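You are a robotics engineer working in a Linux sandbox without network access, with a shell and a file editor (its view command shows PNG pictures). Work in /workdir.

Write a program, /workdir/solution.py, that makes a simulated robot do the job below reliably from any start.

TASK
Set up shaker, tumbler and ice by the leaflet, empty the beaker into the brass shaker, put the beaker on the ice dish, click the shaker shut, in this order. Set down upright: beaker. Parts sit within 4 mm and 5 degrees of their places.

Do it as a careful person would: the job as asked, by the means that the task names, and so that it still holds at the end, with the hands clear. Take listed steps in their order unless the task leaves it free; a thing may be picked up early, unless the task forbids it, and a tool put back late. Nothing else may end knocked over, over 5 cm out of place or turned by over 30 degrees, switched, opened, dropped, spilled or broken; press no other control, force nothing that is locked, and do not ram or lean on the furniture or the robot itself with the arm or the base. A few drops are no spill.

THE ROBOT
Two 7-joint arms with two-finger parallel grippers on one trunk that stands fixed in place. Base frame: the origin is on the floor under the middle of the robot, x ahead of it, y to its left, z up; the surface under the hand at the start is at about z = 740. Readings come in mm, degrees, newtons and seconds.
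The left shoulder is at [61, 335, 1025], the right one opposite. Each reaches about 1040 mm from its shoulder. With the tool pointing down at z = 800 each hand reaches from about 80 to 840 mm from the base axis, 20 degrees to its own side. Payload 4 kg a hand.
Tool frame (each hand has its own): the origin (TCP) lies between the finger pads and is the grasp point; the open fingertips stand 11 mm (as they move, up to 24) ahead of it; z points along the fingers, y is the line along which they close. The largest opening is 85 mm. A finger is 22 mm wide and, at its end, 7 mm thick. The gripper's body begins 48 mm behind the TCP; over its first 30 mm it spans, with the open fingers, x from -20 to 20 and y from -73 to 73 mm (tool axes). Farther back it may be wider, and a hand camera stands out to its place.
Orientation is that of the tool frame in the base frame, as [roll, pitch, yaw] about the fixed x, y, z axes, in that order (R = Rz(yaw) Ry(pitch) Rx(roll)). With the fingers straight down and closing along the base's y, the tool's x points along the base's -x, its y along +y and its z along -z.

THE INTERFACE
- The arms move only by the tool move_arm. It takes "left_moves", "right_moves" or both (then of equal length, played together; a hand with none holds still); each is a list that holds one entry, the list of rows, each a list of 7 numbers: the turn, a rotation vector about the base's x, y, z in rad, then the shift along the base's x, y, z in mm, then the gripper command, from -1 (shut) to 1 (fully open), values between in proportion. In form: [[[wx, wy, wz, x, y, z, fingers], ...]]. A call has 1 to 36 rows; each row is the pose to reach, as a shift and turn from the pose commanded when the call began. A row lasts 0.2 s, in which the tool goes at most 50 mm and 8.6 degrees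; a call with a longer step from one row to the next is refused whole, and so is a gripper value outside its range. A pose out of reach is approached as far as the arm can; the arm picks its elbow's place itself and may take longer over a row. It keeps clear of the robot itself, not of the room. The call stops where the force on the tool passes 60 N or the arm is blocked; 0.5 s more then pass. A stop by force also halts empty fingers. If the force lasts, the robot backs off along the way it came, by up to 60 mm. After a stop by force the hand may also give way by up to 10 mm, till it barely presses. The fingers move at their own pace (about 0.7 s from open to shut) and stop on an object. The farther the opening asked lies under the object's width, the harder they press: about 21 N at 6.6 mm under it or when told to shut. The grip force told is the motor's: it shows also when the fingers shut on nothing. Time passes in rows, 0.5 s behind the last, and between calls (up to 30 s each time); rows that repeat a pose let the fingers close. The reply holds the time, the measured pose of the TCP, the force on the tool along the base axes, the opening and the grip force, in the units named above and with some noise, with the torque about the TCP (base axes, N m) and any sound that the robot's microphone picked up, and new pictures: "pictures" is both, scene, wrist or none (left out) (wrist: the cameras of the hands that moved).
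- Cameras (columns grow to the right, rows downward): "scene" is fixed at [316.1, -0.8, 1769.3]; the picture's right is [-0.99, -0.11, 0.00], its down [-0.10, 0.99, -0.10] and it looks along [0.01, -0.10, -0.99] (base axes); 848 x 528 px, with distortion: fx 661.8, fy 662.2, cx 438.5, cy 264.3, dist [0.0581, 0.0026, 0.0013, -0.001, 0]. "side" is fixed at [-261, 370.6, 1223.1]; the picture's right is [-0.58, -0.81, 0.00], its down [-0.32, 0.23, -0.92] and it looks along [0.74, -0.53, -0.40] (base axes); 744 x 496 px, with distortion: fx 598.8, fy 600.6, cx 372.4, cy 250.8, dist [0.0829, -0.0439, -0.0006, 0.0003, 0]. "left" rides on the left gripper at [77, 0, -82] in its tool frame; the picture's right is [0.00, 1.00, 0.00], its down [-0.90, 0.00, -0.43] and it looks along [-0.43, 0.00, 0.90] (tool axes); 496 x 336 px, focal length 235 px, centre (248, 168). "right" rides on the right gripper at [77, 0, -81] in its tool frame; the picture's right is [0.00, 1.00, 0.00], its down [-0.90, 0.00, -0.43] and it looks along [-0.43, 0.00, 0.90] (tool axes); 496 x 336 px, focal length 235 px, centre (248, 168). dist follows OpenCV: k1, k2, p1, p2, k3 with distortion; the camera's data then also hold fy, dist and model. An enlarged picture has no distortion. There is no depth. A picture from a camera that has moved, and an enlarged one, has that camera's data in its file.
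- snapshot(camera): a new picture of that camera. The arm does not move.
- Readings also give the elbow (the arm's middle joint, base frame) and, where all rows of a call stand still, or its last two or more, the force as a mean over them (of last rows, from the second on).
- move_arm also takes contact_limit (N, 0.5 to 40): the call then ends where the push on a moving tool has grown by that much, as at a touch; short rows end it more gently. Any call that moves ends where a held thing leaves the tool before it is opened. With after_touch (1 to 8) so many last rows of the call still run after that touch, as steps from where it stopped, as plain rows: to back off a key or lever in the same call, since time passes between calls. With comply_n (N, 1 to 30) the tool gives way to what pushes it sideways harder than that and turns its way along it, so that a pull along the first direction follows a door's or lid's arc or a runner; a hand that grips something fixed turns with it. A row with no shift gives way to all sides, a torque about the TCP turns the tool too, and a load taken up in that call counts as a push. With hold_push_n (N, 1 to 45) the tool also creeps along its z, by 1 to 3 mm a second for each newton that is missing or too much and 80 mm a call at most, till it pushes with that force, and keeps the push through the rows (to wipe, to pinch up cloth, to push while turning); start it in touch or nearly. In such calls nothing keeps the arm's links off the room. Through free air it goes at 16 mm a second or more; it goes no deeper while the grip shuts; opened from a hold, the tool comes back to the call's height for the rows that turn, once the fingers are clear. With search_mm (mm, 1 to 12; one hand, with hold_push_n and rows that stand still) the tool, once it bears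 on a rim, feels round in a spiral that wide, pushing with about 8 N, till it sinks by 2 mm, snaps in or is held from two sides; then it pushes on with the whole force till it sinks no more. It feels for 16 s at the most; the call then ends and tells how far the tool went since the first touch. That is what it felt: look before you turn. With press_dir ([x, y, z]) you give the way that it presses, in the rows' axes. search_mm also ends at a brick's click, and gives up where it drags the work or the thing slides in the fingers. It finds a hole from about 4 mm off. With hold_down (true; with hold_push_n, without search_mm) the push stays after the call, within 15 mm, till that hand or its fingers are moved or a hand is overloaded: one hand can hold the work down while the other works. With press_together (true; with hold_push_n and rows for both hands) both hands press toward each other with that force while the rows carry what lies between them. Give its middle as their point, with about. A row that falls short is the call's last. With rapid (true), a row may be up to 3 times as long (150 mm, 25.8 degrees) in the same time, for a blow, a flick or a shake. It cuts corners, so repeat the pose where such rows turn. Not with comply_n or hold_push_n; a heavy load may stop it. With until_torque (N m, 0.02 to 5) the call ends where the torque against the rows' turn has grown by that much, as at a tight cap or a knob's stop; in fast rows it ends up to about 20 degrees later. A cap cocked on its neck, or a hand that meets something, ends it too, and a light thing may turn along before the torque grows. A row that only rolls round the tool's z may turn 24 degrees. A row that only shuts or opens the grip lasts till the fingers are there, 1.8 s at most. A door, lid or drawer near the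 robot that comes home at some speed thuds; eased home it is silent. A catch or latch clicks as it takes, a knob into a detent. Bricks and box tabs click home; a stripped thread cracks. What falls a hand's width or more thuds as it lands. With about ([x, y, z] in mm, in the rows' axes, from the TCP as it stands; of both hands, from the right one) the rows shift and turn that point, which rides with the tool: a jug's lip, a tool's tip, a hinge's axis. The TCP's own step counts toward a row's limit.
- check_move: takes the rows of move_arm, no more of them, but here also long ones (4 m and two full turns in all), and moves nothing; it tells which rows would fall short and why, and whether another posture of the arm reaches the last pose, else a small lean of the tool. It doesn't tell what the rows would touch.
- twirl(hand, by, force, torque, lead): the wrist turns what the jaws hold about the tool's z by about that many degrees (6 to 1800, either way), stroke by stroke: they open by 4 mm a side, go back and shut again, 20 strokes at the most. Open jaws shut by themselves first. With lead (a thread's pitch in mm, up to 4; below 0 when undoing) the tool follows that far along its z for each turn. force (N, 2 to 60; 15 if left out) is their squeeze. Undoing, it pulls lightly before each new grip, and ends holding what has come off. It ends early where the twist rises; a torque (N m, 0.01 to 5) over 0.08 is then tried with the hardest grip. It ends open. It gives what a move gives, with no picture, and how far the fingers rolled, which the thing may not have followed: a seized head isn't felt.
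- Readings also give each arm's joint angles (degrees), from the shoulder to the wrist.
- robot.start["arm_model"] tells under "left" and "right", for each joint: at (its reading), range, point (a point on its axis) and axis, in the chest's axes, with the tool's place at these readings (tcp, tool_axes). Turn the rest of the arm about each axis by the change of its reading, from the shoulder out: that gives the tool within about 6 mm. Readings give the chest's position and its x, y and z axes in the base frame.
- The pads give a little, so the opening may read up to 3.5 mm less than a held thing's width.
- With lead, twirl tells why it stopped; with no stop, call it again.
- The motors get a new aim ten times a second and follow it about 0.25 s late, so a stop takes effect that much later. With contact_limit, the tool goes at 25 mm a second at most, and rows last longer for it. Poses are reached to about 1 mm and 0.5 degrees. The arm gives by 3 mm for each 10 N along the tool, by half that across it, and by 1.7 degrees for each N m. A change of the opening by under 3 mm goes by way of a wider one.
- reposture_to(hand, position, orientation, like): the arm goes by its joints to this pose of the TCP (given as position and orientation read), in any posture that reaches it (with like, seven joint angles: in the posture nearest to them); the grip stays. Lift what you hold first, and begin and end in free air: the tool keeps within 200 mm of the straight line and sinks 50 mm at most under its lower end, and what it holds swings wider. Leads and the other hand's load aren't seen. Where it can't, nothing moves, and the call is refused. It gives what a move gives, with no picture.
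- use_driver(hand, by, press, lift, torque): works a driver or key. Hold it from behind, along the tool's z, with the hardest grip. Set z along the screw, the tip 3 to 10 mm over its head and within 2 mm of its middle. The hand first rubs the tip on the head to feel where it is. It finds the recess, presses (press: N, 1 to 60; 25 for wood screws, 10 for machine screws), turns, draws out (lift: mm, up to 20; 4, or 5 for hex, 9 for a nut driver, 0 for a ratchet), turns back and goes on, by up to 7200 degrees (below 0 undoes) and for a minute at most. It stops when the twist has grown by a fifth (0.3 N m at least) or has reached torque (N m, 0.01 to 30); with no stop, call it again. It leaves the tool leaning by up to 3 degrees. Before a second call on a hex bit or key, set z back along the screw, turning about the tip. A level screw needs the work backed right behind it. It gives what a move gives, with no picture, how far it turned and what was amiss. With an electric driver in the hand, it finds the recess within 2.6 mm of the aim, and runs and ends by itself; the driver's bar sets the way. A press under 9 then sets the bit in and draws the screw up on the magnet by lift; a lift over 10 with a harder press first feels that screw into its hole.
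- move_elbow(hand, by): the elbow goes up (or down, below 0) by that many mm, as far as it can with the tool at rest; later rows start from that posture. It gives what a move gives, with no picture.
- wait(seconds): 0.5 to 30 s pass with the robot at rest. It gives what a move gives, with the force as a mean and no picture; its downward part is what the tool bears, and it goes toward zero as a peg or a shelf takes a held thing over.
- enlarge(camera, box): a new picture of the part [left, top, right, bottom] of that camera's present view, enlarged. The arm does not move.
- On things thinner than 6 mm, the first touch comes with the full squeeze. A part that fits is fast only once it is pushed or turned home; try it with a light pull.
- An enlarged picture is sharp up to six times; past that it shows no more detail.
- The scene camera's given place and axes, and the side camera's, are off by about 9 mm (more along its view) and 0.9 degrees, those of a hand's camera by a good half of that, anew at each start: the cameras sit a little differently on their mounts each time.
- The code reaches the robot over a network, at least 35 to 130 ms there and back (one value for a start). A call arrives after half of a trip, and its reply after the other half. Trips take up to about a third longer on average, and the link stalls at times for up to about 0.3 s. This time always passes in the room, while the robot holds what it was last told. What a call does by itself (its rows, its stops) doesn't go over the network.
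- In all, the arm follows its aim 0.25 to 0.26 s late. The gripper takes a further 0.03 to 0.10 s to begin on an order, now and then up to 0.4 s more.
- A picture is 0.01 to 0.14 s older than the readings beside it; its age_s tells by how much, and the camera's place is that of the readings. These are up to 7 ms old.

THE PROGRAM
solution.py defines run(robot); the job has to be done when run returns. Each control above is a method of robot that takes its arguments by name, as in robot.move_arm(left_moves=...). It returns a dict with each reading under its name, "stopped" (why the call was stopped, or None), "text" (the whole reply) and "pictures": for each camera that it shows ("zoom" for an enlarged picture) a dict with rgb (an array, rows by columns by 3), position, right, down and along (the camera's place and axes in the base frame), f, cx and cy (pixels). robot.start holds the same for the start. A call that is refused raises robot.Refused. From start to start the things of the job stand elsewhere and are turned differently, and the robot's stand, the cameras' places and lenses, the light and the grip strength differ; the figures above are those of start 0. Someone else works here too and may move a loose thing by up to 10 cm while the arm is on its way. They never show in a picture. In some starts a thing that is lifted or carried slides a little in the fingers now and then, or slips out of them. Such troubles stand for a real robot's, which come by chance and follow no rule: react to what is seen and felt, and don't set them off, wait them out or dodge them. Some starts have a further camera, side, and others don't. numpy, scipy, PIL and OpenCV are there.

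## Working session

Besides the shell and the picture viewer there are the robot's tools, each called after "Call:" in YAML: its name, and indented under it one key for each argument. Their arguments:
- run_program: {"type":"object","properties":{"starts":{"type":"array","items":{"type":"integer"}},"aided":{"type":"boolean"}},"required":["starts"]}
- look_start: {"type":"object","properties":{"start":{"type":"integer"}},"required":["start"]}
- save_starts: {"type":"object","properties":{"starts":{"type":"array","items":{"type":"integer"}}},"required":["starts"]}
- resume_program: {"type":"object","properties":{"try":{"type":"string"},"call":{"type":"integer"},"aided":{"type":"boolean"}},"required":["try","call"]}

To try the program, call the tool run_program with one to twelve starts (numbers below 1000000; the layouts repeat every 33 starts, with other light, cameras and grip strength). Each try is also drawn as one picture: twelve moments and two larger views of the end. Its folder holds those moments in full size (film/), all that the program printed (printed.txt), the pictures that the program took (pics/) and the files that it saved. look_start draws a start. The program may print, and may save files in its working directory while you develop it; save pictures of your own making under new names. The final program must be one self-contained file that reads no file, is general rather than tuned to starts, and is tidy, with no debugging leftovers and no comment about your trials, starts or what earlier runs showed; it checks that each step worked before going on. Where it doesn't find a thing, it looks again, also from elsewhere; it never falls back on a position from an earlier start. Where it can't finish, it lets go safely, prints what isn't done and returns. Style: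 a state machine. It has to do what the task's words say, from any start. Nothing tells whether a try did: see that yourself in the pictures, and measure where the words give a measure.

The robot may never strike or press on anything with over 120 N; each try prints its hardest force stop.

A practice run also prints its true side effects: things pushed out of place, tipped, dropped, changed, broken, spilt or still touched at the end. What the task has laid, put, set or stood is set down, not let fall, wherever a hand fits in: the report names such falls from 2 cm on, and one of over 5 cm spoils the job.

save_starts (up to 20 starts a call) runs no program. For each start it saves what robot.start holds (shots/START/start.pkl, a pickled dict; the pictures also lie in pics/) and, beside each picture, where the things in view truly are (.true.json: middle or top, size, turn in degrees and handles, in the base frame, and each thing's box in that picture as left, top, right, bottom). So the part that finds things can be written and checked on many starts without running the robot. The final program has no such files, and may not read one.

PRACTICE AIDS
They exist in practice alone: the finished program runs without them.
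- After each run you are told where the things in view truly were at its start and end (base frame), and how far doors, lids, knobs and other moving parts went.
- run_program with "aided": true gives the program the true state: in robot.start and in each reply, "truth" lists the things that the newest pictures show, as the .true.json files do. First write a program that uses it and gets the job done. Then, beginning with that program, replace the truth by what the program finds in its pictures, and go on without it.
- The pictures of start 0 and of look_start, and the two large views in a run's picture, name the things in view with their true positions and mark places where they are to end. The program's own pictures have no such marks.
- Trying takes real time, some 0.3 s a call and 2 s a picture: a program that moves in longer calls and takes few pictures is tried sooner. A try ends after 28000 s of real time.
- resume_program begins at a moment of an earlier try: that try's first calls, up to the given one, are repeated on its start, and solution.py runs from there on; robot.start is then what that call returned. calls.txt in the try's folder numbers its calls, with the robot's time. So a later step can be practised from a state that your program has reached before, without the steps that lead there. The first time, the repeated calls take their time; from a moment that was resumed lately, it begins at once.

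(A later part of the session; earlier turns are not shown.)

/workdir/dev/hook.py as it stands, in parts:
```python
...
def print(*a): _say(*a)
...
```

```bash
cd /workdir && cat src/40_find.py
```

```text
# ---------------------------------------------------------------- finding things

GROUND = ("board", "stand", "dish")
LEVEL = [20, 20, 0.01, 0.01, 0.01, 15]
LEVEL_UNTURNED = [20, 20, 0.01, 0.01, 0.01, 0.01]
DIRECTIONS = BRASS = 8
FULL = 300


def blended(views, grid, z, feature):
    """A colour feature on the plane at height z, averaged over the views that show each place."""
    total, count = np.zeros(grid.size[::-1], np.float32), np.zeros(grid.size[::-1], np.float32)
    for view in views:
        image, valid = view.plan(grid, z)
        total += feature(image) * valid
        count += valid
    return np.where(count > 0, total / np.maximum(count, 1), total.sum() / max(count.sum(), 1)).astype(np.float32)


def match_pattern(field, grid, z, pattern, size, yaws, count):
    """The places and yaws where the field is most like pattern(x, y), which is 1, -1 or, to ignore, 0."""
    half = int(size / grid.step)
    offsets = np.dstack(np.meshgrid(*[np.arange(-half, half + 1) * grid.step] * 2))
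    scores = []
    for yaw in yaws:
        kernel = pattern(offsets @ level(yaw)[:2], offsets @ level(yaw + 90)[:2]).astype(np.float32)
        kernel = np.where(kernel > 0, 1 / (kernel > 0).sum(), kernel / (kernel < 0).sum()).astype(np.float32)
        scores.append(cv2.filter2D(field, -1, kernel, borderType=cv2.BORDER_REPLICATE))
    best = np.argmax(scores, 0)
    return [(score, Pose(grid.place(row, column, z), turn(UP, yaws[best[row, column]])))
            for score, row, column in peaks(np.max(scores, 0), count, int(30 / grid.step))]


def patch(x, y, half_x, half_y, border):
    return 2.0 * ((abs(x) < half_x) & (abs(y) < half_y)) - ((abs(x) < half_x + border) & (abs(y) < half_y + border))


def dish_pattern(x, y):
    return patch(x, y, 95, 39, 14)


def stand_pattern(x, y):
    wells = sum(np.hypot(x - at, y) < radius for at, radius in Stand.WELLS.values())
    return np.where(wells, -1, patch(x, y, 100, 50, 8))


def leaflet_pattern(x, y):
    return patch(x - 20, y, 20, 212, 30) * (x < 40)


def greyness(rgb):
    return -np.clip(warmth(rgb), 0.05, 0.35)


def paleness(rgb):
    return greyness(rgb) + np.clip(np.asarray(rgb, np.float32)[..., 2] / 700, 0, 0.2)


def guess_stand(views):
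    """How well the views show something like the stand, and its rough pose."""
    grid = Grid([100, -600], [950, 600], 4.0)
    field = blended(views, grid, TABLE + 30, lambda rgb: greyness(rgb) - rgb[..., 0] / np.float32(900))
    return match_pattern(field, grid, TABLE + 10, stand_pattern, 125, np.arange(0, 360, 10), 1)[0]


def edge_maps(image, valid, contrast):
    """For each of some directions, how much an edge stands out near each pixel; then brass; then what is valid."""
    slopes, maps = colour_slopes(image, 0.8), []
    valid = cv2.erode(valid.astype(np.uint8), np.ones((7, 7))).astype(np.float32)
    for a in np.arange(DIRECTIONS) * np.pi / DIRECTIONS:
        strength = np.maximum(edge_strength(slopes, np.float32(np.cos(a)), np.float32(np.sin(a))), 0)
        strength = cv2.dilate(strength / (strength + contrast), np.ones((3, 3)))
        maps.append(cv2.blur(strength, (3, 3)) - 0.7 * cv2.blur(strength, (21, 21)))
    return [(a * valid * FULL).astype(np.int16) for a in maps + [cv2.blur(brassiness(image), (5, 5)), 1]]


def edge_channels(tangents):
    """Which of the edge maps show edges that run these ways."""
    return np.round(np.arctan2(-tangents[..., 0], tangents[..., 1]) / np.pi * DIRECTIONS).astype(int) % DIRECTIONS


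class Space:
    """How well some views agree, at each place and height, on a level edge of each direction, and on brass."""

    def __init__(self, views, low, high, step, contrast):
        self.grid, self.pad = Grid(low, high, step), int(105 / step)
        self.heights = np.arange(low[2], high[2] + 2 * step, 2 * step)
        columns, rows = self.grid.size
        self.space = np.zeros((len(self.heights), BRASS + 1, rows + 2 * self.pad, columns + 2 * self.pad), np.int16)
        total = self.space[:, :, self.pad:-self.pad, self.pad:-self.pad]
        count = np.zeros((len(self.heights), 1, rows, columns), np.int16)
        wide, middle = Grid(np.array(low[:2]) - 40, np.array(high[:2]) + 40, step / 2), self.heights.mean()
        for view in views:
            maps, eye = edge_maps(*view.plan(wide, middle), contrast), view.camera.p
            for k, z in enumerate(self.heights):
                scale = (eye[2] - middle) / (eye[2] - z)
                shift = (eye[:2] + scale * (self.grid.low - eye[:2]) - wide.low) / wide.step
                M = np.column_stack([2 * scale * np.eye(2), shift])
                for layer, source in zip([*total[k], count[k, 0]], maps):
                    layer += cv2.warpAffine(source, M, self.grid.size, flags=cv2.INTER_LINEAR | cv2.WARP_INVERSE_MAP)
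        for layer, seen in zip(total, count):
            layer[:] = layer / (seen / np.float32(FULL) + 0.6)

    def match(self, poses, count, line=None, inside=(), outside=()):
        """The best places for an edge line, or for brass with none around it, tried in each of the poses."""
        columns, rows = self.grid.size
        scores = np.zeros((len(poses), rows, columns), np.int16)
        for score, pose in zip(scores, poses):
            if line:
                points, channels = pose(line[0]), edge_channels(line[1] @ pose.R.T)
            else:
                points = pose(np.vstack([inside, outside]))
                channels = np.full(len(points), BRASS)
            layers = np.abs(points[:, 2:] - self.heights).argmin(1)
            cells = self.pad + np.round(points[:, :2] / self.grid.step).astype(int)
            for k, (layer, channel, (x, y)) in enumerate(zip(layers, channels, cells)):
                add = np.add if line or k < len(inside) else np.subtract
                add(score, self.space[layer, channel, y:y + rows, x:x + columns], out=score)
        best = scores.argmax(0)
        return [poses[best[row, column]].shifted(self.grid.place(row, column, 0))
                for _, row, column in peaks(scores.max(0), count, int(14 / self.grid.step))]


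def ground(points, others):
    """The height of the table, board, stand or dish under each point."""
    points = np.atleast_2d(points)
    return np.max([np.full(len(points), TABLE)] + [other.top(points) for other in others if other.kind in GROUND], 0)


def grounded(thing, others):
    """The thing's pose, raised or lowered till it rests on what is under it."""
    skin = thing.shape.skin()
    points = thing.pose(skin - 3 * unit(skin * [1, 1, 0]))
    return thing.pose.shifted(UP * (ground(points, others) - points[:, 2]).max())


def stays_level(shape, pose, others, margin):
    """Whether a thing of this shape, set down level at this pose, has its middle that far within what bears it."""
    foot, under = shape.skin() * [1, 1, 0], [other for other in others if other.kind != "stand"]
    return (ground(pose(circle(margin, 0)[0]), under) > ground(pose(foot), under).max() - 1).all()


def tilted(tilt, azimuth):
    return turn(level(azimuth + 90), tilt)


def grey_share(points, views, limit):
    """In what share of their views the points are less warm than the limit, or much less than the view as a whole."""
    grey, count = np.zeros((2, len(points)))
    for view in views:
        shown, colours = view.colours(points)
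        grey[shown] += warmth(colours) < max(limit, 0.6 * np.median(warmth(view.rgb[::16, ::16])))
        count += shown
    return float(np.mean((grey + 0.05) / (count + 0.1)))


def looks_right(thing, views):
    """From 0 to 1, how well the colours at the thing's pose suit its kind."""
    if thing.kind == "beaker":
        return 1.0
    if thing.kind == "leaflet":
        margin = stroke([5, -200, 10], [5, 200, 10])
        return float(np.interp(grey_share(thing.pose(margin[0]), views, 0.25), [0.3, 0.9], [0, 1]))
    if thing.kind == "dish":
        lines = [oblong(84, 29, 8, 5), oblong(107, 51, 20, 5)] + [stroke([x, -27, 5], [x, 27, 5]) for x in (-85, 85)]
        within, around, *ends = (grey_share(thing.pose(line[0]), views, 0.14) for line in lines)
        return float(np.interp(min(within, min(ends) + 0.15, 1.3 - around), [0.3, 0.8], [0, 1]))
    sides = [thing.pose(thing.shape.near_side(thing.pose.local(view.camera.p))) for view in views]
    colours = np.vstack([view.colours(side)[1] for view, side in zip(views, sides)])
    colours = colours[colours[:, 0] < 250]
    if len(colours) < 8:
        return 0.7
    brass = float(np.interp(brassiness(colours).mean(), [0.15, 0.45], [0, 1]))
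    if thing.kind in ("strainer", "tumbler"):
        return (1 - 0.7 * brass) * float(np.interp(np.median(redness(colours)), [0.1, 0.2], [1, 0]))
    return brass


def right_way_up(cap, views):
    """How well the cap's upper end suits its pose: its top is evenly bright, and its hollow is not."""
    upright = cap.pose.axis[2] > 0
    disc = cap.pose(np.vstack([circle(radius, cap.shape.height * upright, 16)[0] for radius in (6, 12, 17)]))
    reds = [view.colours(disc)[1][:, 0] + 10 for view in views]
    evenness = [np.percentile(red, 10) / np.percentile(red, 90) for red in reds if len(red) > 30]
    if not evenness or abs(cap.pose.axis[2]) < 0.7:
        return 0.9
    return float(np.interp(np.median(evenness), [0.3, 0.6], [0.7, 1] if upright else [1, 0.6]))


def four_sided(cube, views, hiding):
    """How evenly the four edges of the cube's top show; a corner of the board has only two."""
    edges = [Edges(CubeEdge(37, 37, 37), cube.pose @ about_z(yaw), views, 2, hiding).score(3) for yaw in range(0, 360, 90)]
    return float(np.interp(min(edges) / max(*edges, 0.01), [0.03, 0.28], [0.62, 1]))


def holds_drink(view, beaker):
    colours = view.colours(beaker.pose(np.vstack([circle(radius, 10, 12)[0] for radius in (6, 12, 18)])))[1]
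    return len(colours) > 0 and np.median(redness(colours)) > 0.1


def clashes(thing, others):
    """Whether the thing would take up the room of another one."""
    for other in others:
        if other.kind == "board" or other.kind in GROUND and thing.kind not in ("dish", "leaflet"):
            continue
        a, b = sorted((thing, other), key=lambda one: one.shape.radius)
        if b.distance(a.centre) < (-5 if b.kind == "leaflet" else 0.75 * min(a.shape.radius, a.shape.height / 2)):
            return True
    return False


def opaque(things):
    return [thing for thing in things if not thing.shape.clear and thing.kind not in GROUND]


def fit_resting(kind, guess, views, reach, others):
    """Fits a thing that rests on something; where it stands about level, it is taken to stand level."""
    shape, hiding = SHAPES[kind], opaque(others)
    freedom = {"leaflet": LEVEL, "dish": [20, 20, 6, 5, 5, 10], "cube": [10, 10, 3, 12, 12, 15]}.get(kind)
    pose, score = fit_pose(shape, guess, views, reach, hiding, freedom)
    if reach > 10:
        pose, score = fit_pose(shape, pose, views, 6, hiding, freedom)
    thing = Thing(kind, pose, score)
    if kind != "leaflet":
        if not 6 < pose.tilt < 174:
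            flat = pose.turned(swing(pose.axis, np.sign(pose.axis[2]) * UP), thing.centre)
            flat = flat.at_height(ground(flat.p, others)[0] + shape.height * (pose.tilt > 90))
            flat, flat_score = fit_pose(shape, flat, views, 3, hiding, LEVEL)
            if flat_score > (0.7 if stays_level(shape, flat, others, 3) else 1.0) * score:
                thing = Thing(kind, flat, max(score, flat_score))
        resting = grounded(thing, others)
        thing.score *= np.interp(thing.pose.gap(resting)[0], [7, 14], [1, 0.3])
    if kind == "cube":
        return Thing(kind, resting if pose.tilt > 6 else thing.pose, thing.score * four_sided(thing, views, hiding))
    thing.score *= looks_right(thing, views) * (right_way_up(thing, views) if kind == "cap" else 1)
    return thing


class Search:
    """Looks for things in some views of one part of the table."""

    TILTS = {"shaker": (11,), "tumbler": (9, 16), "beaker": (), "strainer": (7, 13), "lid": (9,), "cap": (16,)}
    FALLEN_TILTS = {"tumbler": (87,), "strainer": (151,), "lid": (118, 180), "cap": (90, 180)}

    def __init__(self, views, middle, half):
        self.views, self.low, self.high = views, middle[:2] - half, middle[:2] + half
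        self.spaces = {}

    def space(self, fine):
        if fine not in self.spaces:
            bottom, top, step, contrast = (33, 57, 1.4, 0.02) if fine else (8, 132, 2.4, 0.05)
            self.spaces = {fine: Space(self.views, [*self.low, TABLE + bottom], [*self.high, TABLE + top], step, contrast)}
        return self.spaces[fine]

    def pale(self, z, pattern, size, yaws, count):
        grid = Grid(self.low, self.high, 4.0)
        field = blended(self.views, grid, TABLE + z, paleness)
        return [pose for _, pose in match_pattern(field, grid, TABLE + z, pattern, size, yaws, count)]

    def guesses(self, kind, others):
        """Rough poses, each with how far it may be off."""
        shape = SHAPES[kind]
        if kind == "dish":
            found = self.pale(14, dish_pattern, 125, np.arange(0, 180, 6), 60)
            found = [pose for pose in found if not clashes(Thing(kind, pose), others)]
            return [(pose.at_height(TABLE + z), 7) for pose in found[:6] for z in (0, 10)]
        if kind == "leaflet":
            return [(pose, 16) for pose in self.pale(0, leaflet_pattern, 255, np.arange(-36, 37, 3), 4)]
        if kind == "cube":
            top = joined([[part @ turn(UP, a) for part in CubeEdge.LINE] for a in range(0, 360, 90)])
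            poses = [Pose(UP * (TABLE + z), turn(UP, yaw)) for z in (0, 10, 14, 18) for yaw in np.arange(0, 90, 7.5)]
            return [(grounded(Thing(kind, pose), others), 4) for pose in self.space(True).match(poses, 10, top)]
        poses = [Pose(UP * TABLE), Pose(UP * (TABLE + 10))]
        poses += [Pose(UP * (TABLE + 6), tilted(tilt, a)) for tilt in self.TILTS[kind] for a in range(0, 360, 45)]
        rings = joined([circle(*ring, 28) for ring in shape.rings + ([(44, 8)] if kind == "lid" else [])])
        found = [(pose, 5) for pose in self.space(False).match(poses, 6, rings)]
        return found + ([(pose, 14) for pose in self.fallen_shakers()] if kind == "shaker" else [])

    def fallen_shakers(self):
        shape, found = SHAPES["shaker"], []
        inside = [(0, y, z) for y in (-28, -14, 14, 28) for z in range(8, 118, 17)]
        outside = [(0, y, z) for y in (-52, 52) for z in range(8, 118, 17)]
        outside += [(0, y, z) for y in (-25, 0, 25) for z in (-30, -16, 140)]
        for tilt, height in ((87, 37), (55, 59)):
            turns = [tilted(tilt, a) for a in range(0, 360, 12)]
            poses = [Pose(UP * (TABLE + height) - R @ shape.middle, R) for R in turns]
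            for pose in self.space(False).match(poses, 2, inside=inside, outside=outside):
                found += [pose, pose.turned(turn(UP, 180), pose(shape.middle))]
        return found

    def fallen(self, kind, tilt, others):
        """Rough poses of a thing that has come to rest at that tilt, by the rings at its ends and a glass's sides."""
        shape, grid, z = SHAPES[kind], Grid(self.low, self.high, 3.5), TABLE + 30
        wide, places = Grid(self.low - 60, self.high + 60, 1.6), grid.points(0).reshape(-1, 3)
        places[:, 2] = ground(places, others) - TABLE
        points, tangents = joined([circle(*ring, 16) for ring in (shape.rings[0], shape.under[0])])
        heights = np.linspace(6, shape.height - 6, 10)[:, None]
        radii = shape.radius_at(heights) * np.resize([1, -1], heights.shape)
        turns = [tilted(tilt, a) for a in range(0, 360, 12 if tilt < 180 else 360)]
        poses = [grounded(Thing(kind, Pose(-R @ shape.middle, R)), []) for R in turns]
        scores, count = np.zeros((len(poses), 1 + shape.clear, len(places))), np.full(len(places), 0.6)
        for view in self.views:
            maps, eye = np.array(edge_maps(*view.plan(wide, z), 0.05)), view.camera.p
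            shown = view.shows(view.project(places + z * UP)[0])
            count += shown
            for parts, pose in zip(scores, poses):
                sight = places[shown, None] - eye
                sides = pose(heights * UP) + radii * unit(np.cross(pose.axis, sight + pose.p))
                for score, line, along in zip(parts, (pose(points), sides), (tangents @ pose.R.T, pose.axis[None])):
                    slants = (sight + line)[..., :2] / (sight + line)[..., 2:]
                    cells = np.round((eye[:2] + (z - eye[2]) * slants - wide.low) / wide.step).astype(int)
                    x, y = np.moveaxis(np.clip(cells, 0, np.array(wide.size) - 1), -1, 0)
                    score[shown] += maps[edge_channels(along[:, :2] - along[:, 2:] * slants), y, x].mean(1)
        scores = scores.min(1) / count
        cells = [row * grid.size[0] + column for _, row, column in peaks(scores.max(0).reshape(grid.size[::-1]), 8, 2)]
        found = [poses[scores[:, cell].argmax()].shifted(places[cell]) for cell in cells]
        return found + [pose.turned(turn(UP, 180), pose(shape.middle)) for pose in found if shape.clear]

    def find(self, kind, others, hints=()):
        """The things of this kind that may be there, the likeliest first.

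        Hints are poses worth a try for a thing that was lost; such a thing may also have fallen over.
        A shadow may draw a fit to one side, so the best ones are tried again from all round.
        """
        guesses = self.guesses(kind, others) + [(grounded(Thing(kind, pose), others), 11) for pose in hints]
        for tilt in self.FALLEN_TILTS.get(kind, ()) if hints else ():
            guesses += [(pose, 7) for pose in self.fallen(kind, tilt, others)]
        found = self.fitted(kind, guesses, others)
        best = found[:{"cube": 3, "leaflet": 0}.get(kind, 1)]
        poses = [thing.pose.turned(R, thing.centre) for thing in best for R in (np.eye(3), swing(thing.pose.axis, UP))]
        around = [Thing(kind, pose.shifted(7 * level(a))) for pose in poses for a in range(0, 360, 60)]
        return self.fitted(kind, [(grounded(thing, others), 5) for thing in around], others, found)

    def fitted(self, kind, guesses, others, known=()):
        """The known things and those fitted from the guesses, the likeliest first and none in another's room."""
        things = [fit_resting(kind, guess, self.views, reach, others)
                  for guess, reach in guesses if not clashes(Thing(kind, guess), others)]
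        found = []
        for thing in sorted([*known, *things], key=lambda thing: -thing.score):
            if not clashes(thing, others + found):
                found.append(thing)
        return found
```

```bash
cd /workdir && cat > /tmp/m1.py <<'E'
import cv2,sys,numpy as np
run=sys.argv[1]; n=int(sys.argv[2]); ims=[]
for c in sys.argv[3:]:
    im=cv2.imread(f'runs/{run}/pics/{int(c):03d}_zoom.png')
    if im is None: print('no',c); continue
    s=600/max(im.shape[:2]); im=cv2.resize(im,None,fx=s,fy=s,interpolation=cv2.INTER_AREA); cv2.putText(im,c,(5,20),0,.7,(0,255,0),2); ims.append(im)
H=max(i.shape[0] for i in ims);W=max(i.shape[1] for i in ims)
ims=[cv2.copyMakeBorder(i,0,H-i.shape[0],0,W-i.shape[1],0) for i in ims]
while len(ims)%n: ims.append(ims[0]*0)
cv2.imwrite('v/a.png',np.vstack([np.hstack(ims[i:i+n]) for i in range(0,len(ims),n)]))
E
cp /tmp/m1.py dev/m1.py; python dev/m1.py 058_start412 3 211 214 240 241 251 254; cat src/60_hand.py
```

```text
no 211
no 214
no 241
no 251
no 254
# ---------------------------------------------------------------- a hand with its camera

class Hand:
    """Moves clear of the scene's things, looks at them, and plans how to take them and set them down."""

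    def __init__(self, link, side, scene):
        self.arm, self.scene = Arm(link, side), scene
        self.mount = Pose()
        self.first_view = self.view(link.robot.start["pictures"][side], 7)
        self.camera = self.arm.pose.inverse() @ self.first_view.told
        self.hold, self.held, self.parked, self.tangled = None, None, False, False

    # moving

    @property
    def body(self):
        return Body(self.hold.width if self.held else self.arm.opening, self.held)

    @property
    def holds(self):
        return self.held is not None and self.arm.width > self.hold.width - 9

    @property
    def holds_full_beaker(self):
        return self.held is not None and self.held.kind == "beaker" and self.scene.beaker_full

    def move(self, *way, **options):
        """Moves; gives whether a touch that was asked for ended the move. Any other stop is trouble."""
        stopped = self.arm.move(*way, **options)
        if self.held and not self.holds:
            raise Trouble(f"the {self.held.kind} slipped out of the fingers")
        if stopped and not ("contact_limit" in options and "force" in stopped):
            self.tangled = True
            raise Trouble(stopped)
        return bool(stopped)

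    def way_to(self, goal, slack=np.inf, room=22):
        """A clear way that the arm can follow, to end within slack of its easiest posture; or None."""
        kinematics, fits = self.arm.kinematics, []
        easy = kinematics.easy_postures([goal])[0][0]
        for long_way in (False, True):
            way = route(self.body, self.arm.aim, goal, self.scene.others(), long_way, room)
            if way:
                (posture,), (margin,) = kinematics.follow(self.arm.joints, [way])
                off = np.abs(posture - easy)
                off[[0, 2]] *= min(1, abs(posture[1]) / 20)
                if margin > 2 and off.max() < slack:
                    fits.append((off.max() + 60 * long_way, way))
        return next((way for _, way in sorted(fits, key=lambda fit: fit[0]) if self.arm.reaches(way)), None)

    def aloft(self, azimuth, heading):
        """A pose with the fingers down, high above the things, off the wall and at an easy distance from the shoulder."""
        arm = self.arm
        x, y, _ = arm.kinematics.shoulder + 420 * level(arm.sign * np.clip(arm.sign * azimuth, -45, 70))
        return Pose([x, max(y, arm.wall + 170), TABLE + 305], tool_axes(heading))

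    def untangle(self, goal):
        """Goes by the joints, high above the things, into the posture that suits the goal."""
        arm, kinematics = self.arm, self.arm.kinematics
        here, there = (self.aloft(arm.outward(backed_off(pose, WRIST).p), heading_of(pose)) for pose in (arm.aim, goal))
        arm.move(raised(arm.aim, TABLE + 230), here)
        if arm.pose.p[2] < TABLE + 270:
            arm.move(raised(arm.aim, TABLE + 305))
        if arm.pose.p[2] < TABLE + 240 and self.body.gaps(crossing(arm.aim, here, 20), self.scene.others()).min() > 8:
            arm.move(here)
        if arm.pose.p[2] < TABLE + 240:
            raise Trouble("the arm cannot rise")
        like = kinematics.follow(kinematics.easy_postures([goal])[0], [[there]])[0]
        place, axes = kinematics.forward(like)[:2]
        if not arm.reposture(Pose(place[0], axes[0]), like[0]):
            for pose in (here, there):
                arm.reposture(pose, kinematics.easy_postures([pose])[0][0])
        self.tangled = False

    def travel(self, goal):
        """Goes to a pose over the things; the beaker is kept upright, and carried gently while it is full."""
        beaker, full = self.held is not None and self.held.kind == "beaker", self.holds_full_beaker
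        way = self.way_to(goal) if beaker else None if self.tangled else self.way_to(goal, 75)
        self.parked = False
        if way is None and not full:
            self.untangle(goal)
            way = self.way_to(goal)
        way = way or self.way_to(goal, room=8)
        if way is None:
            raise Trouble("there is no clear way")
        self.move(*way, **({"speed": 110, "spin": 25} if full else {}), gently=self.held is not None, rest=1)

    def park(self):
        if not self.parked:
            self.travel(self.aloft(42 * self.arm.sign, 42 * self.arm.sign))
            self.parked = True

    # looking

    def view(self, picture, margin=2.5):
        view = View(picture, self.mount)
        view.hidden = finger_mask(view, self.arm.pose, self.arm.width, margin)
        return view

    def enlarged(self, left, top, width, height):
        box = [int(left), int(top), int(left + width), int(top + height)]
        return self.arm.link.call("enlarge", camera=self.arm.side, box=box)["pictures"]["zoom"]

    def wide_picture(self):
        """All that the camera sees, put together from four enlarged quarters."""
        height, width = np.array(self.first_view.rgb.shape[:2]) // 2
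        tiles = [[self.enlarged(x, y, width, height) for x in (0, width)] for y in (0, height)]
        return dict(tiles[0][0], rgb=np.vstack([np.hstack([tile["rgb"] for tile in row]) for row in tiles]))

    def close_view(self, point, radius):
        """An enlarged view of the ball round a point."""
        lens, full = self.first_view, np.array(self.first_view.rgb.shape[1::-1], float)
        seen = (self.arm.pose @ self.camera @ self.mount).local(point)
        depth = max(seen[2], 40)
        size = full * np.clip(2 * lens.f * radius / depth / full[1], 0.2, 1)
        corner = np.clip(lens.centre + lens.f * seen[:2] / depth - size / 2, 0, full - size)
        return self.view(self.enlarged(*corner, *size))

    def look_from(self, target, heading, lean, distance):
        """Brings the camera as near to that viewpoint as is comfortable."""
        choices = []
        for more_lean, farther, turned in product((0, -8, 8, 16, -16, 28), (0, -40, 40, 90), (0, -25, 25, -60, 60)):
            R = tool_axes(heading + turned, lean + more_lean)
            eye = target - (distance + farther) * R @ unit([-0.2, 0, 1])
            choices.append((abs(more_lean) / 8 + abs(farther) / 64 + abs(turned) / 24, Pose(eye - R @ self.camera.p, R)))
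        costs, poses = zip(*choices)
        tight = self.body.gaps(poses, self.scene.others()).min(1) < 25
        costs = np.array(costs) + np.where(tight, np.inf, 0.5 * effort(self.arm, poses))
        if not np.isfinite(costs.min()):
            raise Trouble("there is no place to look from")
        self.travel(poses[int(costs.argmin())])

    def look_round(self, target, viewpoints, radius=None):
        """Views of a place from (heading, lean, distance), with headings counted from the arm's own way out.

        A viewpoint that cannot be reached is left out, as long as there is another one.
        """
        views = []
        for k, (heading, lean, distance) in enumerate(viewpoints):
            try:
                self.look_from(target, self.arm.outward(target) + heading * self.arm.sign, lean, distance)
            except Trouble:
                if not views and k == len(viewpoints) - 1:
                    raise
            else:
                views.append(self.close_view(target, radius) if radius else self.view(self.wide_picture(), 7))
        return views

    def calibrate(self, views, rough):
        """Sets the camera's mount right by views of the stand; gives the stand's pose."""
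        fits = []
        for pose, yaw in product((guess_stand(views)[1], rough), (0, 180)):
            self.mount.p, self.mount.R = np.zeros(3), np.eye(3)
            fits.append((*fit_mount(SHAPES["stand"], pose @ about_z(yaw), views), self.mount.p, self.mount.R))
        pose, score, self.mount.p, self.mount.R = best_fit(fits)
        if score < 0.4:
            raise Trouble("the stand is not seen well")
        return pose

    def recognise(self, thing, others):
        """The thing as seen from here, with a low score if it is no longer about where it was."""
        views = [self.close_view(thing.centre, min(thing.size, 100) + 14)]
        seen = Thing(thing.kind, *fit_pose(thing.shape, thing.pose, views, 5, opaque(others), LEVEL))
        seen.score *= 1 if thing.shape.clear or thing.shape.by_warmth else looks_right(seen, views)
        return seen

    def fit_held(self, view, sway):
        """The held thing where the view shows it; it may have slid on the pads, and swayed by some degrees."""
        held, fits = self.held, [Thing(self.held.kind, self.held.pose, 0.0)]
        down = unit(-self.arm.pose.R[2] * [1, 0, 1])
        pads = np.array([(x, 0, fingertip(self.arm.width) - z) for x in (-10, 0, 10) for z in range(0, 40, 5)])
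        for sunk, aside in product(range(-6, 31, 6), range(-12, 13, 6)):
            guess = held.pose.shifted(sunk * down + aside * np.cross(down, [0, 1, 0]))
            fit = Thing(held.kind, *fit_pose(CLOSE_SHAPES[held.kind], guess, [view], 5, freedom=[4, 2, 4, 0.01, sway, 0.01]))
            if fit.distance(pads).min() < 0:
                fits.append(fit)
        return max(fits, key=lambda fit: fit.score - 0.0015 * np.linalg.norm(fit.centre - held.centre))

    def look_at_held(self):
        """Measures how the thing sits in the fingers; gives the view, whose camera is in the tool frame.

        The pads keep a cube square, and the drink's weight keeps the beaker upright.
        Reflections hide a small sway of the tumbler, so only a plain one is believed.
        """
        held, tool = self.held, self.arm.pose
        view = self.close_view(tool(held.centre), held.size + 8)
        view.told = tool.inverse() @ view.told
        seen = self.fit_held(view, 0.01 if held.kind == "cube" or self.holds_full_beaker else 5)
        if held.kind == "tumbler":
            steady = self.fit_held(view, 0.01)
            seen = seen if seen.pose.gap(held.pose)[1] > 4.5 and seen.score > steady.score + 0.04 else steady
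        self.held = seen if seen.score > 0.33 else Thing(held.kind, held.pose, 0.0)
        return view

    def look_past_held(self, base, spot):
        """The base that the held thing is over, as this hand sees it round the spot."""
        views = [self.close_view(spot, min(base.shape.radius, 90) + 12)]
        hiding = opaque([Thing(self.held.kind, self.arm.pose @ self.held.pose)])
        seen = Thing(base.kind, *fit_pose(base.shape, base.pose, views, 4, hiding, LEVEL_UNTURNED))
        return seen if seen.score > 0.33 and seen.pose.gap(base.pose)[0] < 4 else Thing(base.kind, base.pose, seen.score)

    def is_over(self, dish):
        """Whether the dish shows grey through the held beaker and round it."""
        view = self.close_view(dish.centre, 100)
        floor = dish.pose([(x, y, Dish.FLOOR) for x, y in product(range(-80, 81, 8), range(-28, 29, 7))])
        shown = view.colours(floor)[0]
        return not shown.any() or grey_share(floor[shown], [view], 0.14) > 0.17

    # planning

    def rate(self, poses, hold, things, lift):
        """The cost of opening or closing the hand at each pose, and of coming and going there."""
        wide, shut = Body(hold.opening), Body(hold.width)
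        costs = wide.crowding(poses, things) + shut.crowding(poses, things)
        for distance in (0.4 * STAND_OFF, STAND_OFF):
            costs += wide.crowding([backed_off(pose, distance) for pose in poses], things) / 2
        for stage in (poses, [backed_off(pose) for pose in poses], [pose.shifted(lift * UP) for pose in poses]):
            free = np.flatnonzero(np.isfinite(costs))
            if len(free):
                costs[free] += effort(self.arm, [stage[k] for k in free]) / 3
        return costs

    def ways_to_take(self, name, thing, targets):
        """Ways to bring the thing of that name to one of the targets, as (cost, grip in the thing's frame, target)."""
        hold, ways = hold_for(thing), []
        for grip, cost in hold.grips:
            grips = [about_z(yaw) @ grip for yaw in hold.yaws]
            picks = [thing.pose @ grip for grip in grips]
            taking = self.rate(picks, hold, self.scene.others(name), 70)
            for target in targets if np.isfinite(taking).any() else ():
                places = [target.tool(grip.inverse(), hold.width) for grip in grips]
                setting = self.rate(places, hold, self.scene.others(name, *target.entered), target.lift)
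                for pick, grip, first in zip(picks, grips, taking):
                    turns = np.array([pick.gap(place)[1] for place in places]) / 120
                    ways.append((cost + first + (setting + turns).min(), grip, target))
        return [way for way in ways if np.isfinite(way[0])]

    def yaw_to_set_down(self, target):
        """How the held thing is best turned about its axis when it is set down at the target."""
        hold, slack = self.hold, 10 if self.held.kind == "dish" else 4
        places = [target.tool(self.held.pose @ about_z(yaw), hold.width).shifted(slack * UP) for yaw in hold.yaws]
        costs = self.rate(places, hold, self.scene.others(*target.entered), target.lift)
        costs += np.array([self.arm.aim.gap(place)[1] for place in places]) / 120
        if not np.isfinite(costs.min()):
            raise Trouble(f"there is no room to set the {self.held.kind} down")
        return hold.yaws[int(costs.argmin())]

    def ways_to_pour(self, held, start, joints):
        """Ways to pour a beaker held like that into the shaker, as the arguments of pouring_way, the easiest first."""
        shaker, bare, choices = self.scene["shaker"], Body(HOLDS["beaker"].width), []
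        own = heading_of(held.pose.inverse())
        for aside in (0, -30, 30, -55, 55, -75, 75, -90, 90):
            clear = (gap for gap in range(14, 48, 4)
                     if bare.gaps(pouring_way(shaker, held, -own, aside, gap), [shaker]).min() > 8)
            choices += [(heading - own, heading + aside, gap) for gap in islice(clear, 1) for heading in range(0, 360, 15)]
        ways = [pouring_way(shaker, held, *choice) for choice in choices]
        costs = np.array([gap / 8 + start.gap(way[0])[1] / 90 for (_, _, gap), way in zip(choices, ways)])
        start = raised(start, ways[0][0].p[2])
        postures, margins = self.arm.kinematics.follow(joints, [crossing(start, way[0], 4) + way for way in ways])
        costs += strain(self.arm, [way[-1] for way in ways], postures, margins)
        laden, others = Body(HOLDS["beaker"].width, held), self.scene.others("shaker", "beaker")
        for k in np.flatnonzero(np.isfinite(costs)):
            gap = laden.gaps(ways[k], others).min()
            costs[k] += 20 / gap if gap > 7 else np.inf
        return [choices[k] for k in np.argsort(costs) if np.isfinite(costs[k])]

    def could_pour(self, grip):
        pick = self.scene["beaker"].pose @ grip
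        joints = self.arm.kinematics.easy_postures([pick])[0][0]
        return len(self.ways_to_pour(Thing("beaker", grip.inverse()), pick, joints)) > 2


# The end of the way down, as heights over the place with their speeds, and the height under which the thing is there.
# The lid is let go early and centres itself: held any longer, it would tip the shaker and set the ice drifting.
TILL_IT_TOUCHES = (((-8, 6), (-40, 12)), 5.5)
INTO_A_VESSEL = (((6, 25), (0, 10)), 15)
JUST_PAST_THE_RIM = (((7.5, 6),), 10)


class Target:
    """Where a thing is to be set down, and how far above that its foot may meet a rim.

    A cube is let go where the fingertips get no deeper into the vessel, at the height deepest.
    """

    def __init__(self, pose, rim=5.0, descent=TILL_IT_TOUCHES, deepest=-np.inf, entered=()):
        self.pose, self.rim, self.descent, self.deepest, self.entered = pose, rim, descent, deepest, entered
        self.lift = rim + 40

    def tool(self, held, width):
        """The tool's pose at letting go of a thing that has the pose held in the tool frame."""
        return raised(self.pose @ held.inverse(), self.deepest + fingertip(width))[ WARN:0@0.019] global loadsave.cpp:275 findDecoder imread_('runs/058_start412/pics/211_zoom.png'): can't open/read file: check file path/integrity
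[ WARN:0@0.019] global loadsave.cpp:275 findDecoder imread_('runs/058_start412/pics/214_zoom.png'): can't open/read file: check file path/integrity
[ WARN:0@0.040] global loadsave.cpp:275 findDecoder imread_('runs/058_start412/pics/241_zoom.png'): can't open/read file: check file path/integrity
[ WARN:0@0.040] global loadsave.cpp:275 findDecoder imread_('runs/058_start412/pics/251_zoom.png'): can't open/read file: check file path/integrity
[ WARN:0@0.040] global loadsave.cpp:275 findDecoder imread_('runs/058_start412/pics/254_zoom.png'): can't open/read file: check file path/integrity
```

View /workdir/v/a.png

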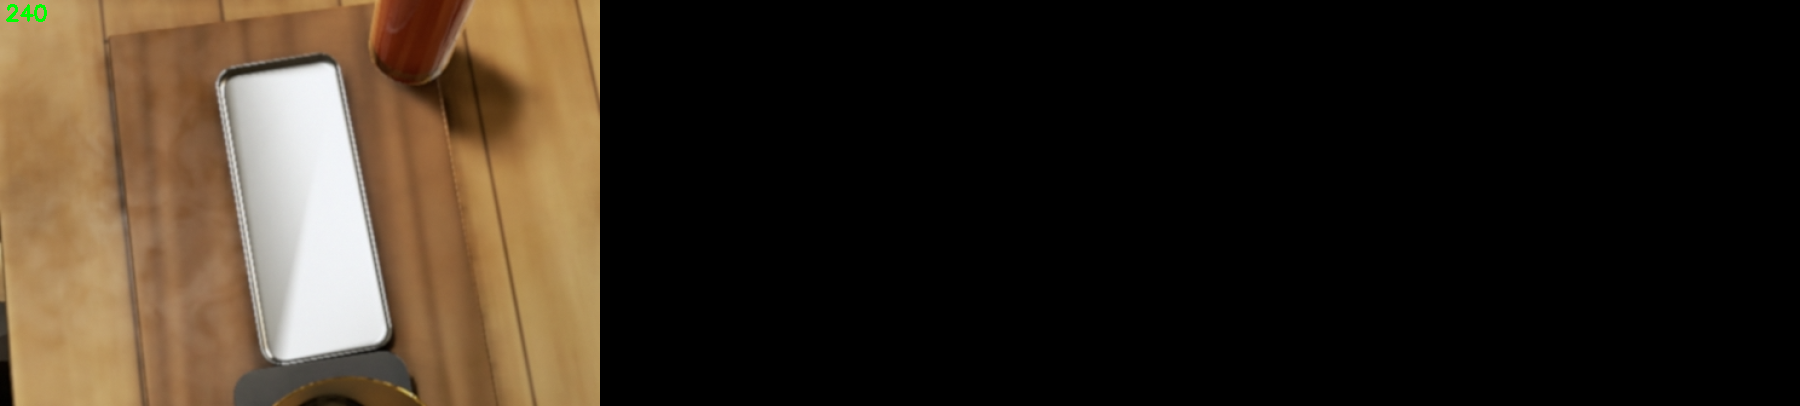

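```bash
cd /workdir && ls runs/058_start412/pics | grep png | tr '\n' ' '; echo; cat runs/058_start412/pics/240_zoom.json; ls runs | tr '\n' ' '; du -sh runs; for d in runs/*; do n=$(ls $d/pics 2>/dev/null | wc -l); [ -f $d/log.pkl ] && echo -n "$(basename $d):$n "; done
```

```text
000_left.png 000_right.png 000_scene.png 000_side.png 013_zoom.png 014_zoom.png 015_zoom.png 016_zoom.png 019_zoom.png 020_zoom.png 021_zoom.png 023_zoom.png 026_zoom.png 027_zoom.png 028_zoom.png 029_zoom.png 033_zoom.png 034_zoom.png 035_zoom.png 036_zoom.png 039_zoom.png 040_zoom.png 041_zoom.png 042_zoom.png 046_zoom.png 047_zoom.png 048_zoom.png 049_zoom.png 055_zoom.png 056_zoom.png 057_zoom.png 058_zoom.png 062_zoom.png 063_zoom.png 064_zoom.png 065_zoom.png 068_zoom.png 069_zoom.png 070_zoom.png 071_zoom.png 075_zoom.png 076_zoom.png 077_zoom.png 078_zoom.png 081_zoom.png 082_zoom.png 083_zoom.png 084_zoom.png 088_zoom.png 089_zoom.png 090_zoom.png 091_zoom.png 095_zoom.png 098_zoom.png 102_zoom.png 109_zoom.png 115_zoom.png 118_zoom.png 119_zoom.png 129_zoom.png 133_zoom.png 137_zoom.png 139_zoom.png 144_zoom.png 148_zoom.png 149_zoom.png 158_zoom.png 161_zoom.png 164_zoom.png 170_zoom.png 173_zoom.png 174_zoom.png 185_zoom.png 186_zoom.png 189_zoom.png 194_zoom.png 198_zoom.png 199_zoom.png 209_zoom.png 210_zoom.png 213_zoom.png 218_zoom.png 222_zoom.png 223_zoom.png 232_zoom.png 233_zoom.png 237_zoom.png 240_zoom.png 246_zoom.png 248_zoom.png 253_zoom.png 257_zoom.png 264_zoom.png 265_zoom.png 269_zoom.png 270_zoom.png 281_zoom.png 284_zoom.png 293_zoom.png 298_zoom.png 301_zoom.png 302_zoom.png 311_zoom.png 314_zoom.png 317_zoom.png 322_zoom.png 326_zoom.png 327_zoom.png 335_zoom.png 338_zoom.png 350_zoom.png 355_zoom.png 359_zoom.png 360_zoom.png 368_zoom.png 371_zoom.png 
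{"position": [506.7, -35.2, 1054.9], "right": [0.9891, -0.1469, 0.0014], "down": [-0.1459, -0.9832, -0.1098], "along": [0.0175, 0.1085, -0.994], "f": 417.4, "cx": 252.4, "cy": 275.6, "age_s": 0.039}003_start31 004_start31 005_start21 006_start30 006_start6 007_start33 007_start45 007_start56 007_start63 008_start7 010_start23 011_start33 011_start9 012_start9 013_start9 014_start9 015_start9 016_start12 016_start16 016_start17 016_start22 016_start23 016_start24 016_start26 016_start29 016_start3 016_start30 016_start5 016_start8 017_start3 018_start36 018_start41 018_start49 018_start50 018_start55 018_start59 018_start62 018_start96 019_start59 020_start59 021_start59 022_start59 023_start59 024_start59 025_start34 025_start35 025_start37 025_start39 025_start40 025_start43 025_start44 025_start46 026_start35 027_start66 027_start69 027_start71 027_start82 027_start88 027_start91 027_start95 027_start98 028_start102 028_start104 028_start124 028_start128 028_start129 028_start82 028_start98 028_start99 029_start108 029_start113 029_start114 029_start117 029_start118 029_start119 029_start120 029_start131 030_start131 031_start108 031_start113 031_start114 031_start117 031_start118 031_start119 031_start120 032_start138 032_start139 032_start140 032_start144 032_start149 032_start154 032_start155 033_start156 033_start158 033_start159 033_start160 033_start163 033_start188 033_start221 034_start159 035_start159 036_start133 036_start134 036_start136 036_start142 036_start182 036_start254 036_start287 037_start133 038_start133 039_start133 040_start133 041_start133 042_start133 043_start133 044_start133 045_start133 046_start308 046_start314 046_start319 046_start320 046_start323 046_start327 046_start332 047_start309 047_start310 047_start314 047_start325 047_start327 047_start353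 047_start356 048_start314 049_start356 050_start356 051_start356 052_start356 053_start331 053_start334 053_start337 053_start341 053_start345 053_start348 053_start357 054_start400 054_start401 054_start402 054_start403 054_start404 054_start405 054_start406 055_start404 056_start356 057_start338 057_start365 057_start371 057_start376 057_start383 057_start387 057_start404 058_start407 058_start408 058_start409 058_start410 058_start411 058_start412 058_start413 5.1G	runs
011_start33:172 011_start9:182 016_start12:188 016_start16:254 016_start17:344 016_start22:202 016_start23:192 016_start24:240 016_start26:396 016_start29:426 016_start3:232 016_start30:144 016_start5:214 017_start3:4 018_start36:266 018_start41:402 018_start49:238 018_start50:212 018_start55:210 018_start59:266 018_start62:206 018_start96:202 019_start59:24 020_start59:272 021_start59:290 022_start59:4 023_start59:6 024_start59:8 025_start34:232 025_start35:236 025_start37:270 025_start39:236 025_start40:232 025_start43:232 025_start44:262 025_start46:232 026_start35:2 027_start66:284 027_start69:258 027_start71:300 027_start82:336 027_start88:270 027_start91:264 027_start95:270 027_start98:294 028_start102:312 028_start104:236 028_start124:232 028_start128:236 028_start129:262 028_start82:262 028_start98:332 028_start99:262 030_start131:230 031_start108:296 031_start113:236 031_start114:234 031_start117:232 031_start118:232 031_start119:234 031_start120:326 032_start138:236 032_start139:270 032_start140:300 032_start144:296 032_start149:366 032_start154:240 032_start155:614 033_start156:258 033_start158:260 033_start159:700 033_start160:278 033_start163:236 033_start188:334 033_start221:786 034_start159:174 035_start159:96 036_start133:234 036_start134:270 036_start136:258 036_start142:234 036_start182:324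 036_start254:320 036_start287:268 037_start133:52 038_start133:54 039_start133:176 040_start133:152 041_start133:90 042_start133:62 043_start133:2 044_start133:552 045_start133:168 046_start308:296 046_start314:332 046_start319:248 046_start320:450 046_start323:232 046_start327:368 046_start332:238 047_start309:274 047_start310:224 047_start314:294 047_start325:232 047_start327:244 047_start353:268 047_start356:236 048_start314:210 049_start356:2 050_start356:22 051_start356:54 052_start356:32 053_start331:236 053_start334:236 053_start337:262 053_start341:236 053_start345:240 053_start348:262 053_start357:266 056_start356:26 057_start338:292 057_start365:238 057_start371:292 057_start376:342 057_start383:232 057_start387:256 057_start404:296 
```

```bash
cd /workdir && python dev/m1.py 058_start412 3 237 240 269 270 281 284; cat dev/hook.py; grep -l "measure_dish\|Dish" dev/*.py | tr '\n' ' '; cat dev/u36.py
```

```text
# ======== dev hook
import pickle, time, traceback
np.set_printoptions(precision=1, suppress=True, linewidth=200)
_KIND={'brass shaker':'shaker','low tumbler':'tumbler','big ice cube':'cube','beaker':'beaker','ice dish':'dish','strainer insert':'strainer','domed shaker lid':'lid','shaker cap':'cap','slate stand':'stand','leaflet':'leaflet','shaker board':'board'}
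_LOG=[]; _OUT=[]; _J=[None]; _TRUTH=[]
def _say(*a): _OUT.append(' '.join(str(x) for x in a))
class _Rec:
    def __init__(s,robot): s._r=robot; s.start=robot.start; s.Refused=robot.Refused
    def __getattr__(s,name):
        if name.startswith('__'): raise AttributeError(name)
        def f(**k):
            try: rep=getattr(s._r,name)(**k)
            except s.Refused as e:
                _LOG.append((name,k,str(e))); _say('   REFUSED',name,e); raise
            _LOG.append((name,k,{**rep,'pictures':{c:{a:b for a,b in p.items() if a!='rgb'} for c,p in (rep.get('pictures') or {}).items()}}))
            if rep.get('truth'): _TRUTH[:]=rep['truth']
            h=[l for l in rep.get('text','').splitlines() if 'heard' in l]
            st=rep.get('stopped')
            if name=='move_elbow': _say(f'   #{len(_LOG)} elbow',[r for n,_,r in _LOG[:-1] if isinstance(r,dict) and k['hand']+'_elbow' in r][-1][k['hand']+'_elbow'],rep[k['hand']+'_elbow'],rep['text'][:0])
            if name=='reposture_to': _say('   reposture',k['hand'])
            if name=='check_move' and 'every row is in reach' not in rep['text']: _say('   check:',rep['text'][:150].replace('\n',' '))
            if h or (st and 'as much as was asked' not in st):
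                side='left' if 'left_moves' in k else 'right'
                _say(f'   #{len(_LOG)}',(st or '')[:150].replace('the force on the tool changed by as much as was asked; the commanded pose now lies on the row','TOUCH')[:90],h,np.array(rep[side+'_position']),np.array(rep[side+'_wrist_force']),rep[side+'_grip_width'])
            return rep
        return f
def _err(kind,pose):
    c=pose(SHAPES[kind].middle); T=[t for t in _TRUTH if _KIND.get(t['name'])==kind]
    if not T: return f'{c} t{pose.tilt:.0f}'
    t=min(T,key=lambda t:np.linalg.norm(c-t['centre']))
    return f"err{c-t['centre']} t{pose.tilt:.0f}/{t['tilt']}"+(f" y{wrap(pose.yaw-t['yaw'],90):.0f}" if kind=='cube' else '')
def _wrap(cls,name,after):
    old=getattr(cls,name)
    def new(self,*a,**k):
        if cls is Job: _J[0]=self
        before=getattr(self,'held',None); r=None
        try:
            r=old(self,*a,**k); return r
        finally:
            try: after(self,r,before,*a)
            except Exception as e: _say('hook',name,repr(e))
    new.__name__=name; setattr(cls,name,new)
def _t(j): return f"[{j.link.reply.get('clock',0):.0f}s #{len(_LOG)}]"
def _stock(j,r,b):
    _say(_t(j),'stock',' | '.join(f'{n} {t.score:.2f} {t.centre.round()} t{t.pose.tilt:.0f}' for n,t in j.scene.things.items() if n not in j.placed and n not in('board','unseen','wall','stand')))
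_wrap(Job,'take_stock',_stock)
_wrap(Job,'examine_ice',lambda j,r,b:_say(_t(j),'ice',[(round(float(j.scene[n].score),2),_err('cube',j.scene[n].pose)) for n in CUBES]))
def _choose(j,r,b):
    if r==j.approach:
        p=j.scene[j.name].pose@j.grip; _say(_t(j),'choose',j.name,j.hand.arm.side,'grip',j.grip.p,f'head {heading_of(p):.0f} lean {angle_between(p.axis,-UP):.0f}')
for _n in ('choose','make_room','choose_for_dish','set_upright'): _wrap(Job,_n,_choose)
_wrap(Hand,'calibrate',lambda h,r,b,*a:_say('calib',h.arm.side,h.mount.p,np.degrees(rotvec(h.mount.R)),r and r.p,r and round(r.yaw,2)))
_wrap(Hand,'recognise',lambda h,r,b,t,o:_say(f'  #{len(_LOG)} hover',f'{r.score:.2f}','moved',r.pose.p-t.pose.p,_err(t.kind,r.pose)))
_wrap(Hand,'look_at_held',lambda h,r,b:_say(f'  #{len(_LOG)} held {h.held.score:.2f} w{h.arm.width}','prior',_err(b.kind,h.arm.pose@b.pose),'fit',_err(b.kind,h.arm.pose@h.held.pose)))
_wrap(Hand,'ways_to_pour',lambda h,r,b,*a:_say('  pour',len(r),np.array(r[:1])))
_wrap(Hand,'look_past_held',lambda h,r,b,t,s:_say(f'     base {t.kind} {r.score:.2f}',r.pose.p-t.pose.p,_err(t.kind,r.pose)))
_wrap(Hand,'is_over',lambda h,r,b,t:_say('     over dish',r))
_wrap(Job,'let_down',lambda j,r,b:_say(f'  #{len(_LOG)} down',j.hand.arm.pose.p-j.setting_pose().p,f'head {heading_of(j.hand.arm.pose):.0f} miss {j.misses}',j.hand.arm.read('wrist_force')))
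_FITS=[]; _BEST=[0]; _fp=fit_pose
def fit_pose(*a,**k):
    r=_fp(*a,**k); _FITS[:]=_FITS[-40:]+[r]
    if isinstance(a[0],CubeFromAbove): _BEST[0]=max(_BEST[0],r[1])
    return r
def _rel(j):
    bs=[t for t in _TRUTH if _KIND.get(t['name'])==j.step.base]
    if not bs: return ''
    return [(*(np.array(t['centre'])-[*bs[0]['centre'][:2],0]).astype(int).tolist(),t['tilt']%90) for t in _TRUTH if t['name']=='big ice cube' and level_gap(np.array(t['centre']),np.array(bs[0]['centre']))<20]
def _ice(j,r,b):
    t=j.scene.things.get(j.name)
    _say(_t(j),' ice check',t and t.pose.p-j.target.pose.p,f'rim {_FITS[-1][1]:.2f} best {_BEST[0]:.2f}','true',_rel(j))
_wrap(Job,'check_ice',_ice)
def _check(j,r,b):
    _BEST[0]=0
    if j.target.entered: return
    wd='dish' in (j.step.kind,j.step.base) and _WD[0]; _WD[0]=False
    (flat,s),(free,s2)=_FITS[-23:-21] if wd else _FITS[-2:]; k=kind_of(j.name)
    if wd: d=best_fit(_FITS[-21:]); _say(f'     dish {d[1]:.2f}',_err('dish',d[0]),'rel',(flat.p-d[0].p)[:2])
    _say(_t(j),f' check {s:.2f} off',flat.p-j.target.pose.p,_err(k,flat),f'free {s2:.2f}',_err(k,free))
_wrap(Job,'check',_check)
_WD=[False]
_wrap(Job,'measure_dish',lambda j,r,b,*a:_WD.__setitem__(0,True))
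import io,zlib,base64
_CK=[]
class _P(pickle.Pickler):
    def persistent_id(s,o):
        if isinstance(o,_Rec): return 'robot'
        if isinstance(o,type) and globals().get(o.__name__) is o: return 'c:'+o.__name__
        if isinstance(o,Step) and o in STEPS: return 's:%d'%STEPS.index(o)
        for k,v in SHAPES.items():
            if o is v: return 'h:'+k
        if isinstance(o,np.ndarray) and o.size>20000: return 'z:'+repr((o.shape,str(o.dtype)))
def _loads(data,robot):
    class U(pickle.Unpickler):
        def persistent_load(s,i):
            return robot if i=='robot' else globals()[i[2:]] if i[0]=='c' else STEPS[int(i[2:])] if i[0]=='s' else SHAPES[i[2:]] if i[0]=='h' else np.zeros(*eval(i[2:]))
    return U(io.BytesIO(zlib.decompress(data))).load()
def _state(name):
    old=getattr(Job,name)
    def new(j):
        v,j.views=j.views,[]; f=io.BytesIO()
        try: _P(f).dump(j); _CK.append((len(_LOG),name,j.name,zlib.compress(f.getvalue())))
        finally: j.views=v
        return old(j)
    new.__name__=name; setattr(Job,name,new)
for _n in ('choose','approach','grasp','pour','carry','let_down','release','check','recover','look_again','finish','set_upright'): _state(_n)
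def _stage(j):
    h=j.hand; arm=h.arm; lean,height,dx,dy=j.stage
    P=[Pose(j.origin.p+[dx,dy,height],tool_axes(a,lean)) for a in range(0,360,15)]
    c=effort(arm,P)+np.where(h.body.gaps(P,j.scene.others()).min(1)>23,0,np.inf); _say('stage cost',c.min())
    h.travel(P[int(c.argmin())]); arm.set_fingers(85); arm.set_fingers(0)
    _say('staged',[(t['name'],t['centre'],t['tilt']) for t in (arm.link.call('snapshot',camera='scene').get('truth') or []) if _KIND.get(t['name'])==kind_of(j.name)])
    raise Trouble('staged drop')
Job.staged=_stage
RESUME=None
_print=print
def print(*a): _say(*a)
def run(robot):
    t0=time.time()
    try:
        if RESUME:
            j=_loads(base64.b64decode(RESUME[1]),_Rec(robot)); j.link.reply={**j.link.reply,**robot.start}
            _LOG.extend([('x',{},{})]*RESUME[2])
            if 'wall' not in j.scene.things: j.set_stand(j.scene['stand'].pose); j.scene.things.pop('unseen')
            for k,v in RESUME[3].items(): setattr(j,k,v)
            Job.survey=lambda s:getattr(s,RESUME[0]); j.run()
        else: Job(_Rec(robot)).run()
    except Exception: _say(traceback.format_exc())
    open('log.txt','w').write('\n'.join(_OUT)+'\n')
    pickle.dump({'start':{k:v for k,v in robot.start.items()},'log':_LOG,'ck':_CK},open('log.pkl','wb'))
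    import resource
    _print('\n'.join(l[:70] for l in _OUT if l.startswith(('Trouble','Not','The','Traceback')))[-300:], f'real {time.time()-t0:.0f} mem {resource.getrusage(0).ru_maxrss>>10}')
dev/final_A.py dev/final_B.py dev/hook.py dev/t62.py dev/t63.py dev/u6.py import pickle,sys,glob,numpy as np,os
for r in sorted(sum([glob.glob(f'runs/{a}*') for a in sys.argv[1:]],[])):
    if not os.path.exists(r+'/log.pkl'): continue
    L=pickle.load(open(r+'/log.pkl','rb')); ck=L.get('ck',[]); last=None; out=[]; sh=None
    for i,(n,k,x) in enumerate(L['log']):
        if not isinstance(x,dict) or not x.get('truth'): continue
        T=x['truth']; s=[t for t in T if t['name']=='brass shaker']
        if s: sh=np.array(s[0]['centre'])
        if sh is None or abs(sh[2]-817)>1: continue
        c=sorted([t['centre'] for t in T if 'cube' in t['name'] and np.hypot(*(np.array(t['centre'])-sh)[:2])<20 and t['centre'][2]<822],key=lambda c:c[2])
        if len(c)<2: continue
        rel=(np.array(c)-sh)[:,:2]
        if last is None or np.abs(rel-last).max()>1.5:
            st=[q for q in ck if q[0]<=i]; out.append(f"#{i+1} {st[-1][1]}({st[-1][2]}) {rel.astype(int).tolist()}".replace(' ','',0)); last=rel
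        fin=rel
    if out: print(r[5:],'; '.join(out).replace('], [','|').replace('[[','(').replace(']]',')').replace(', ',','),'=> %.1f'%np.linalg.norm(fin,axis=1).max())
```

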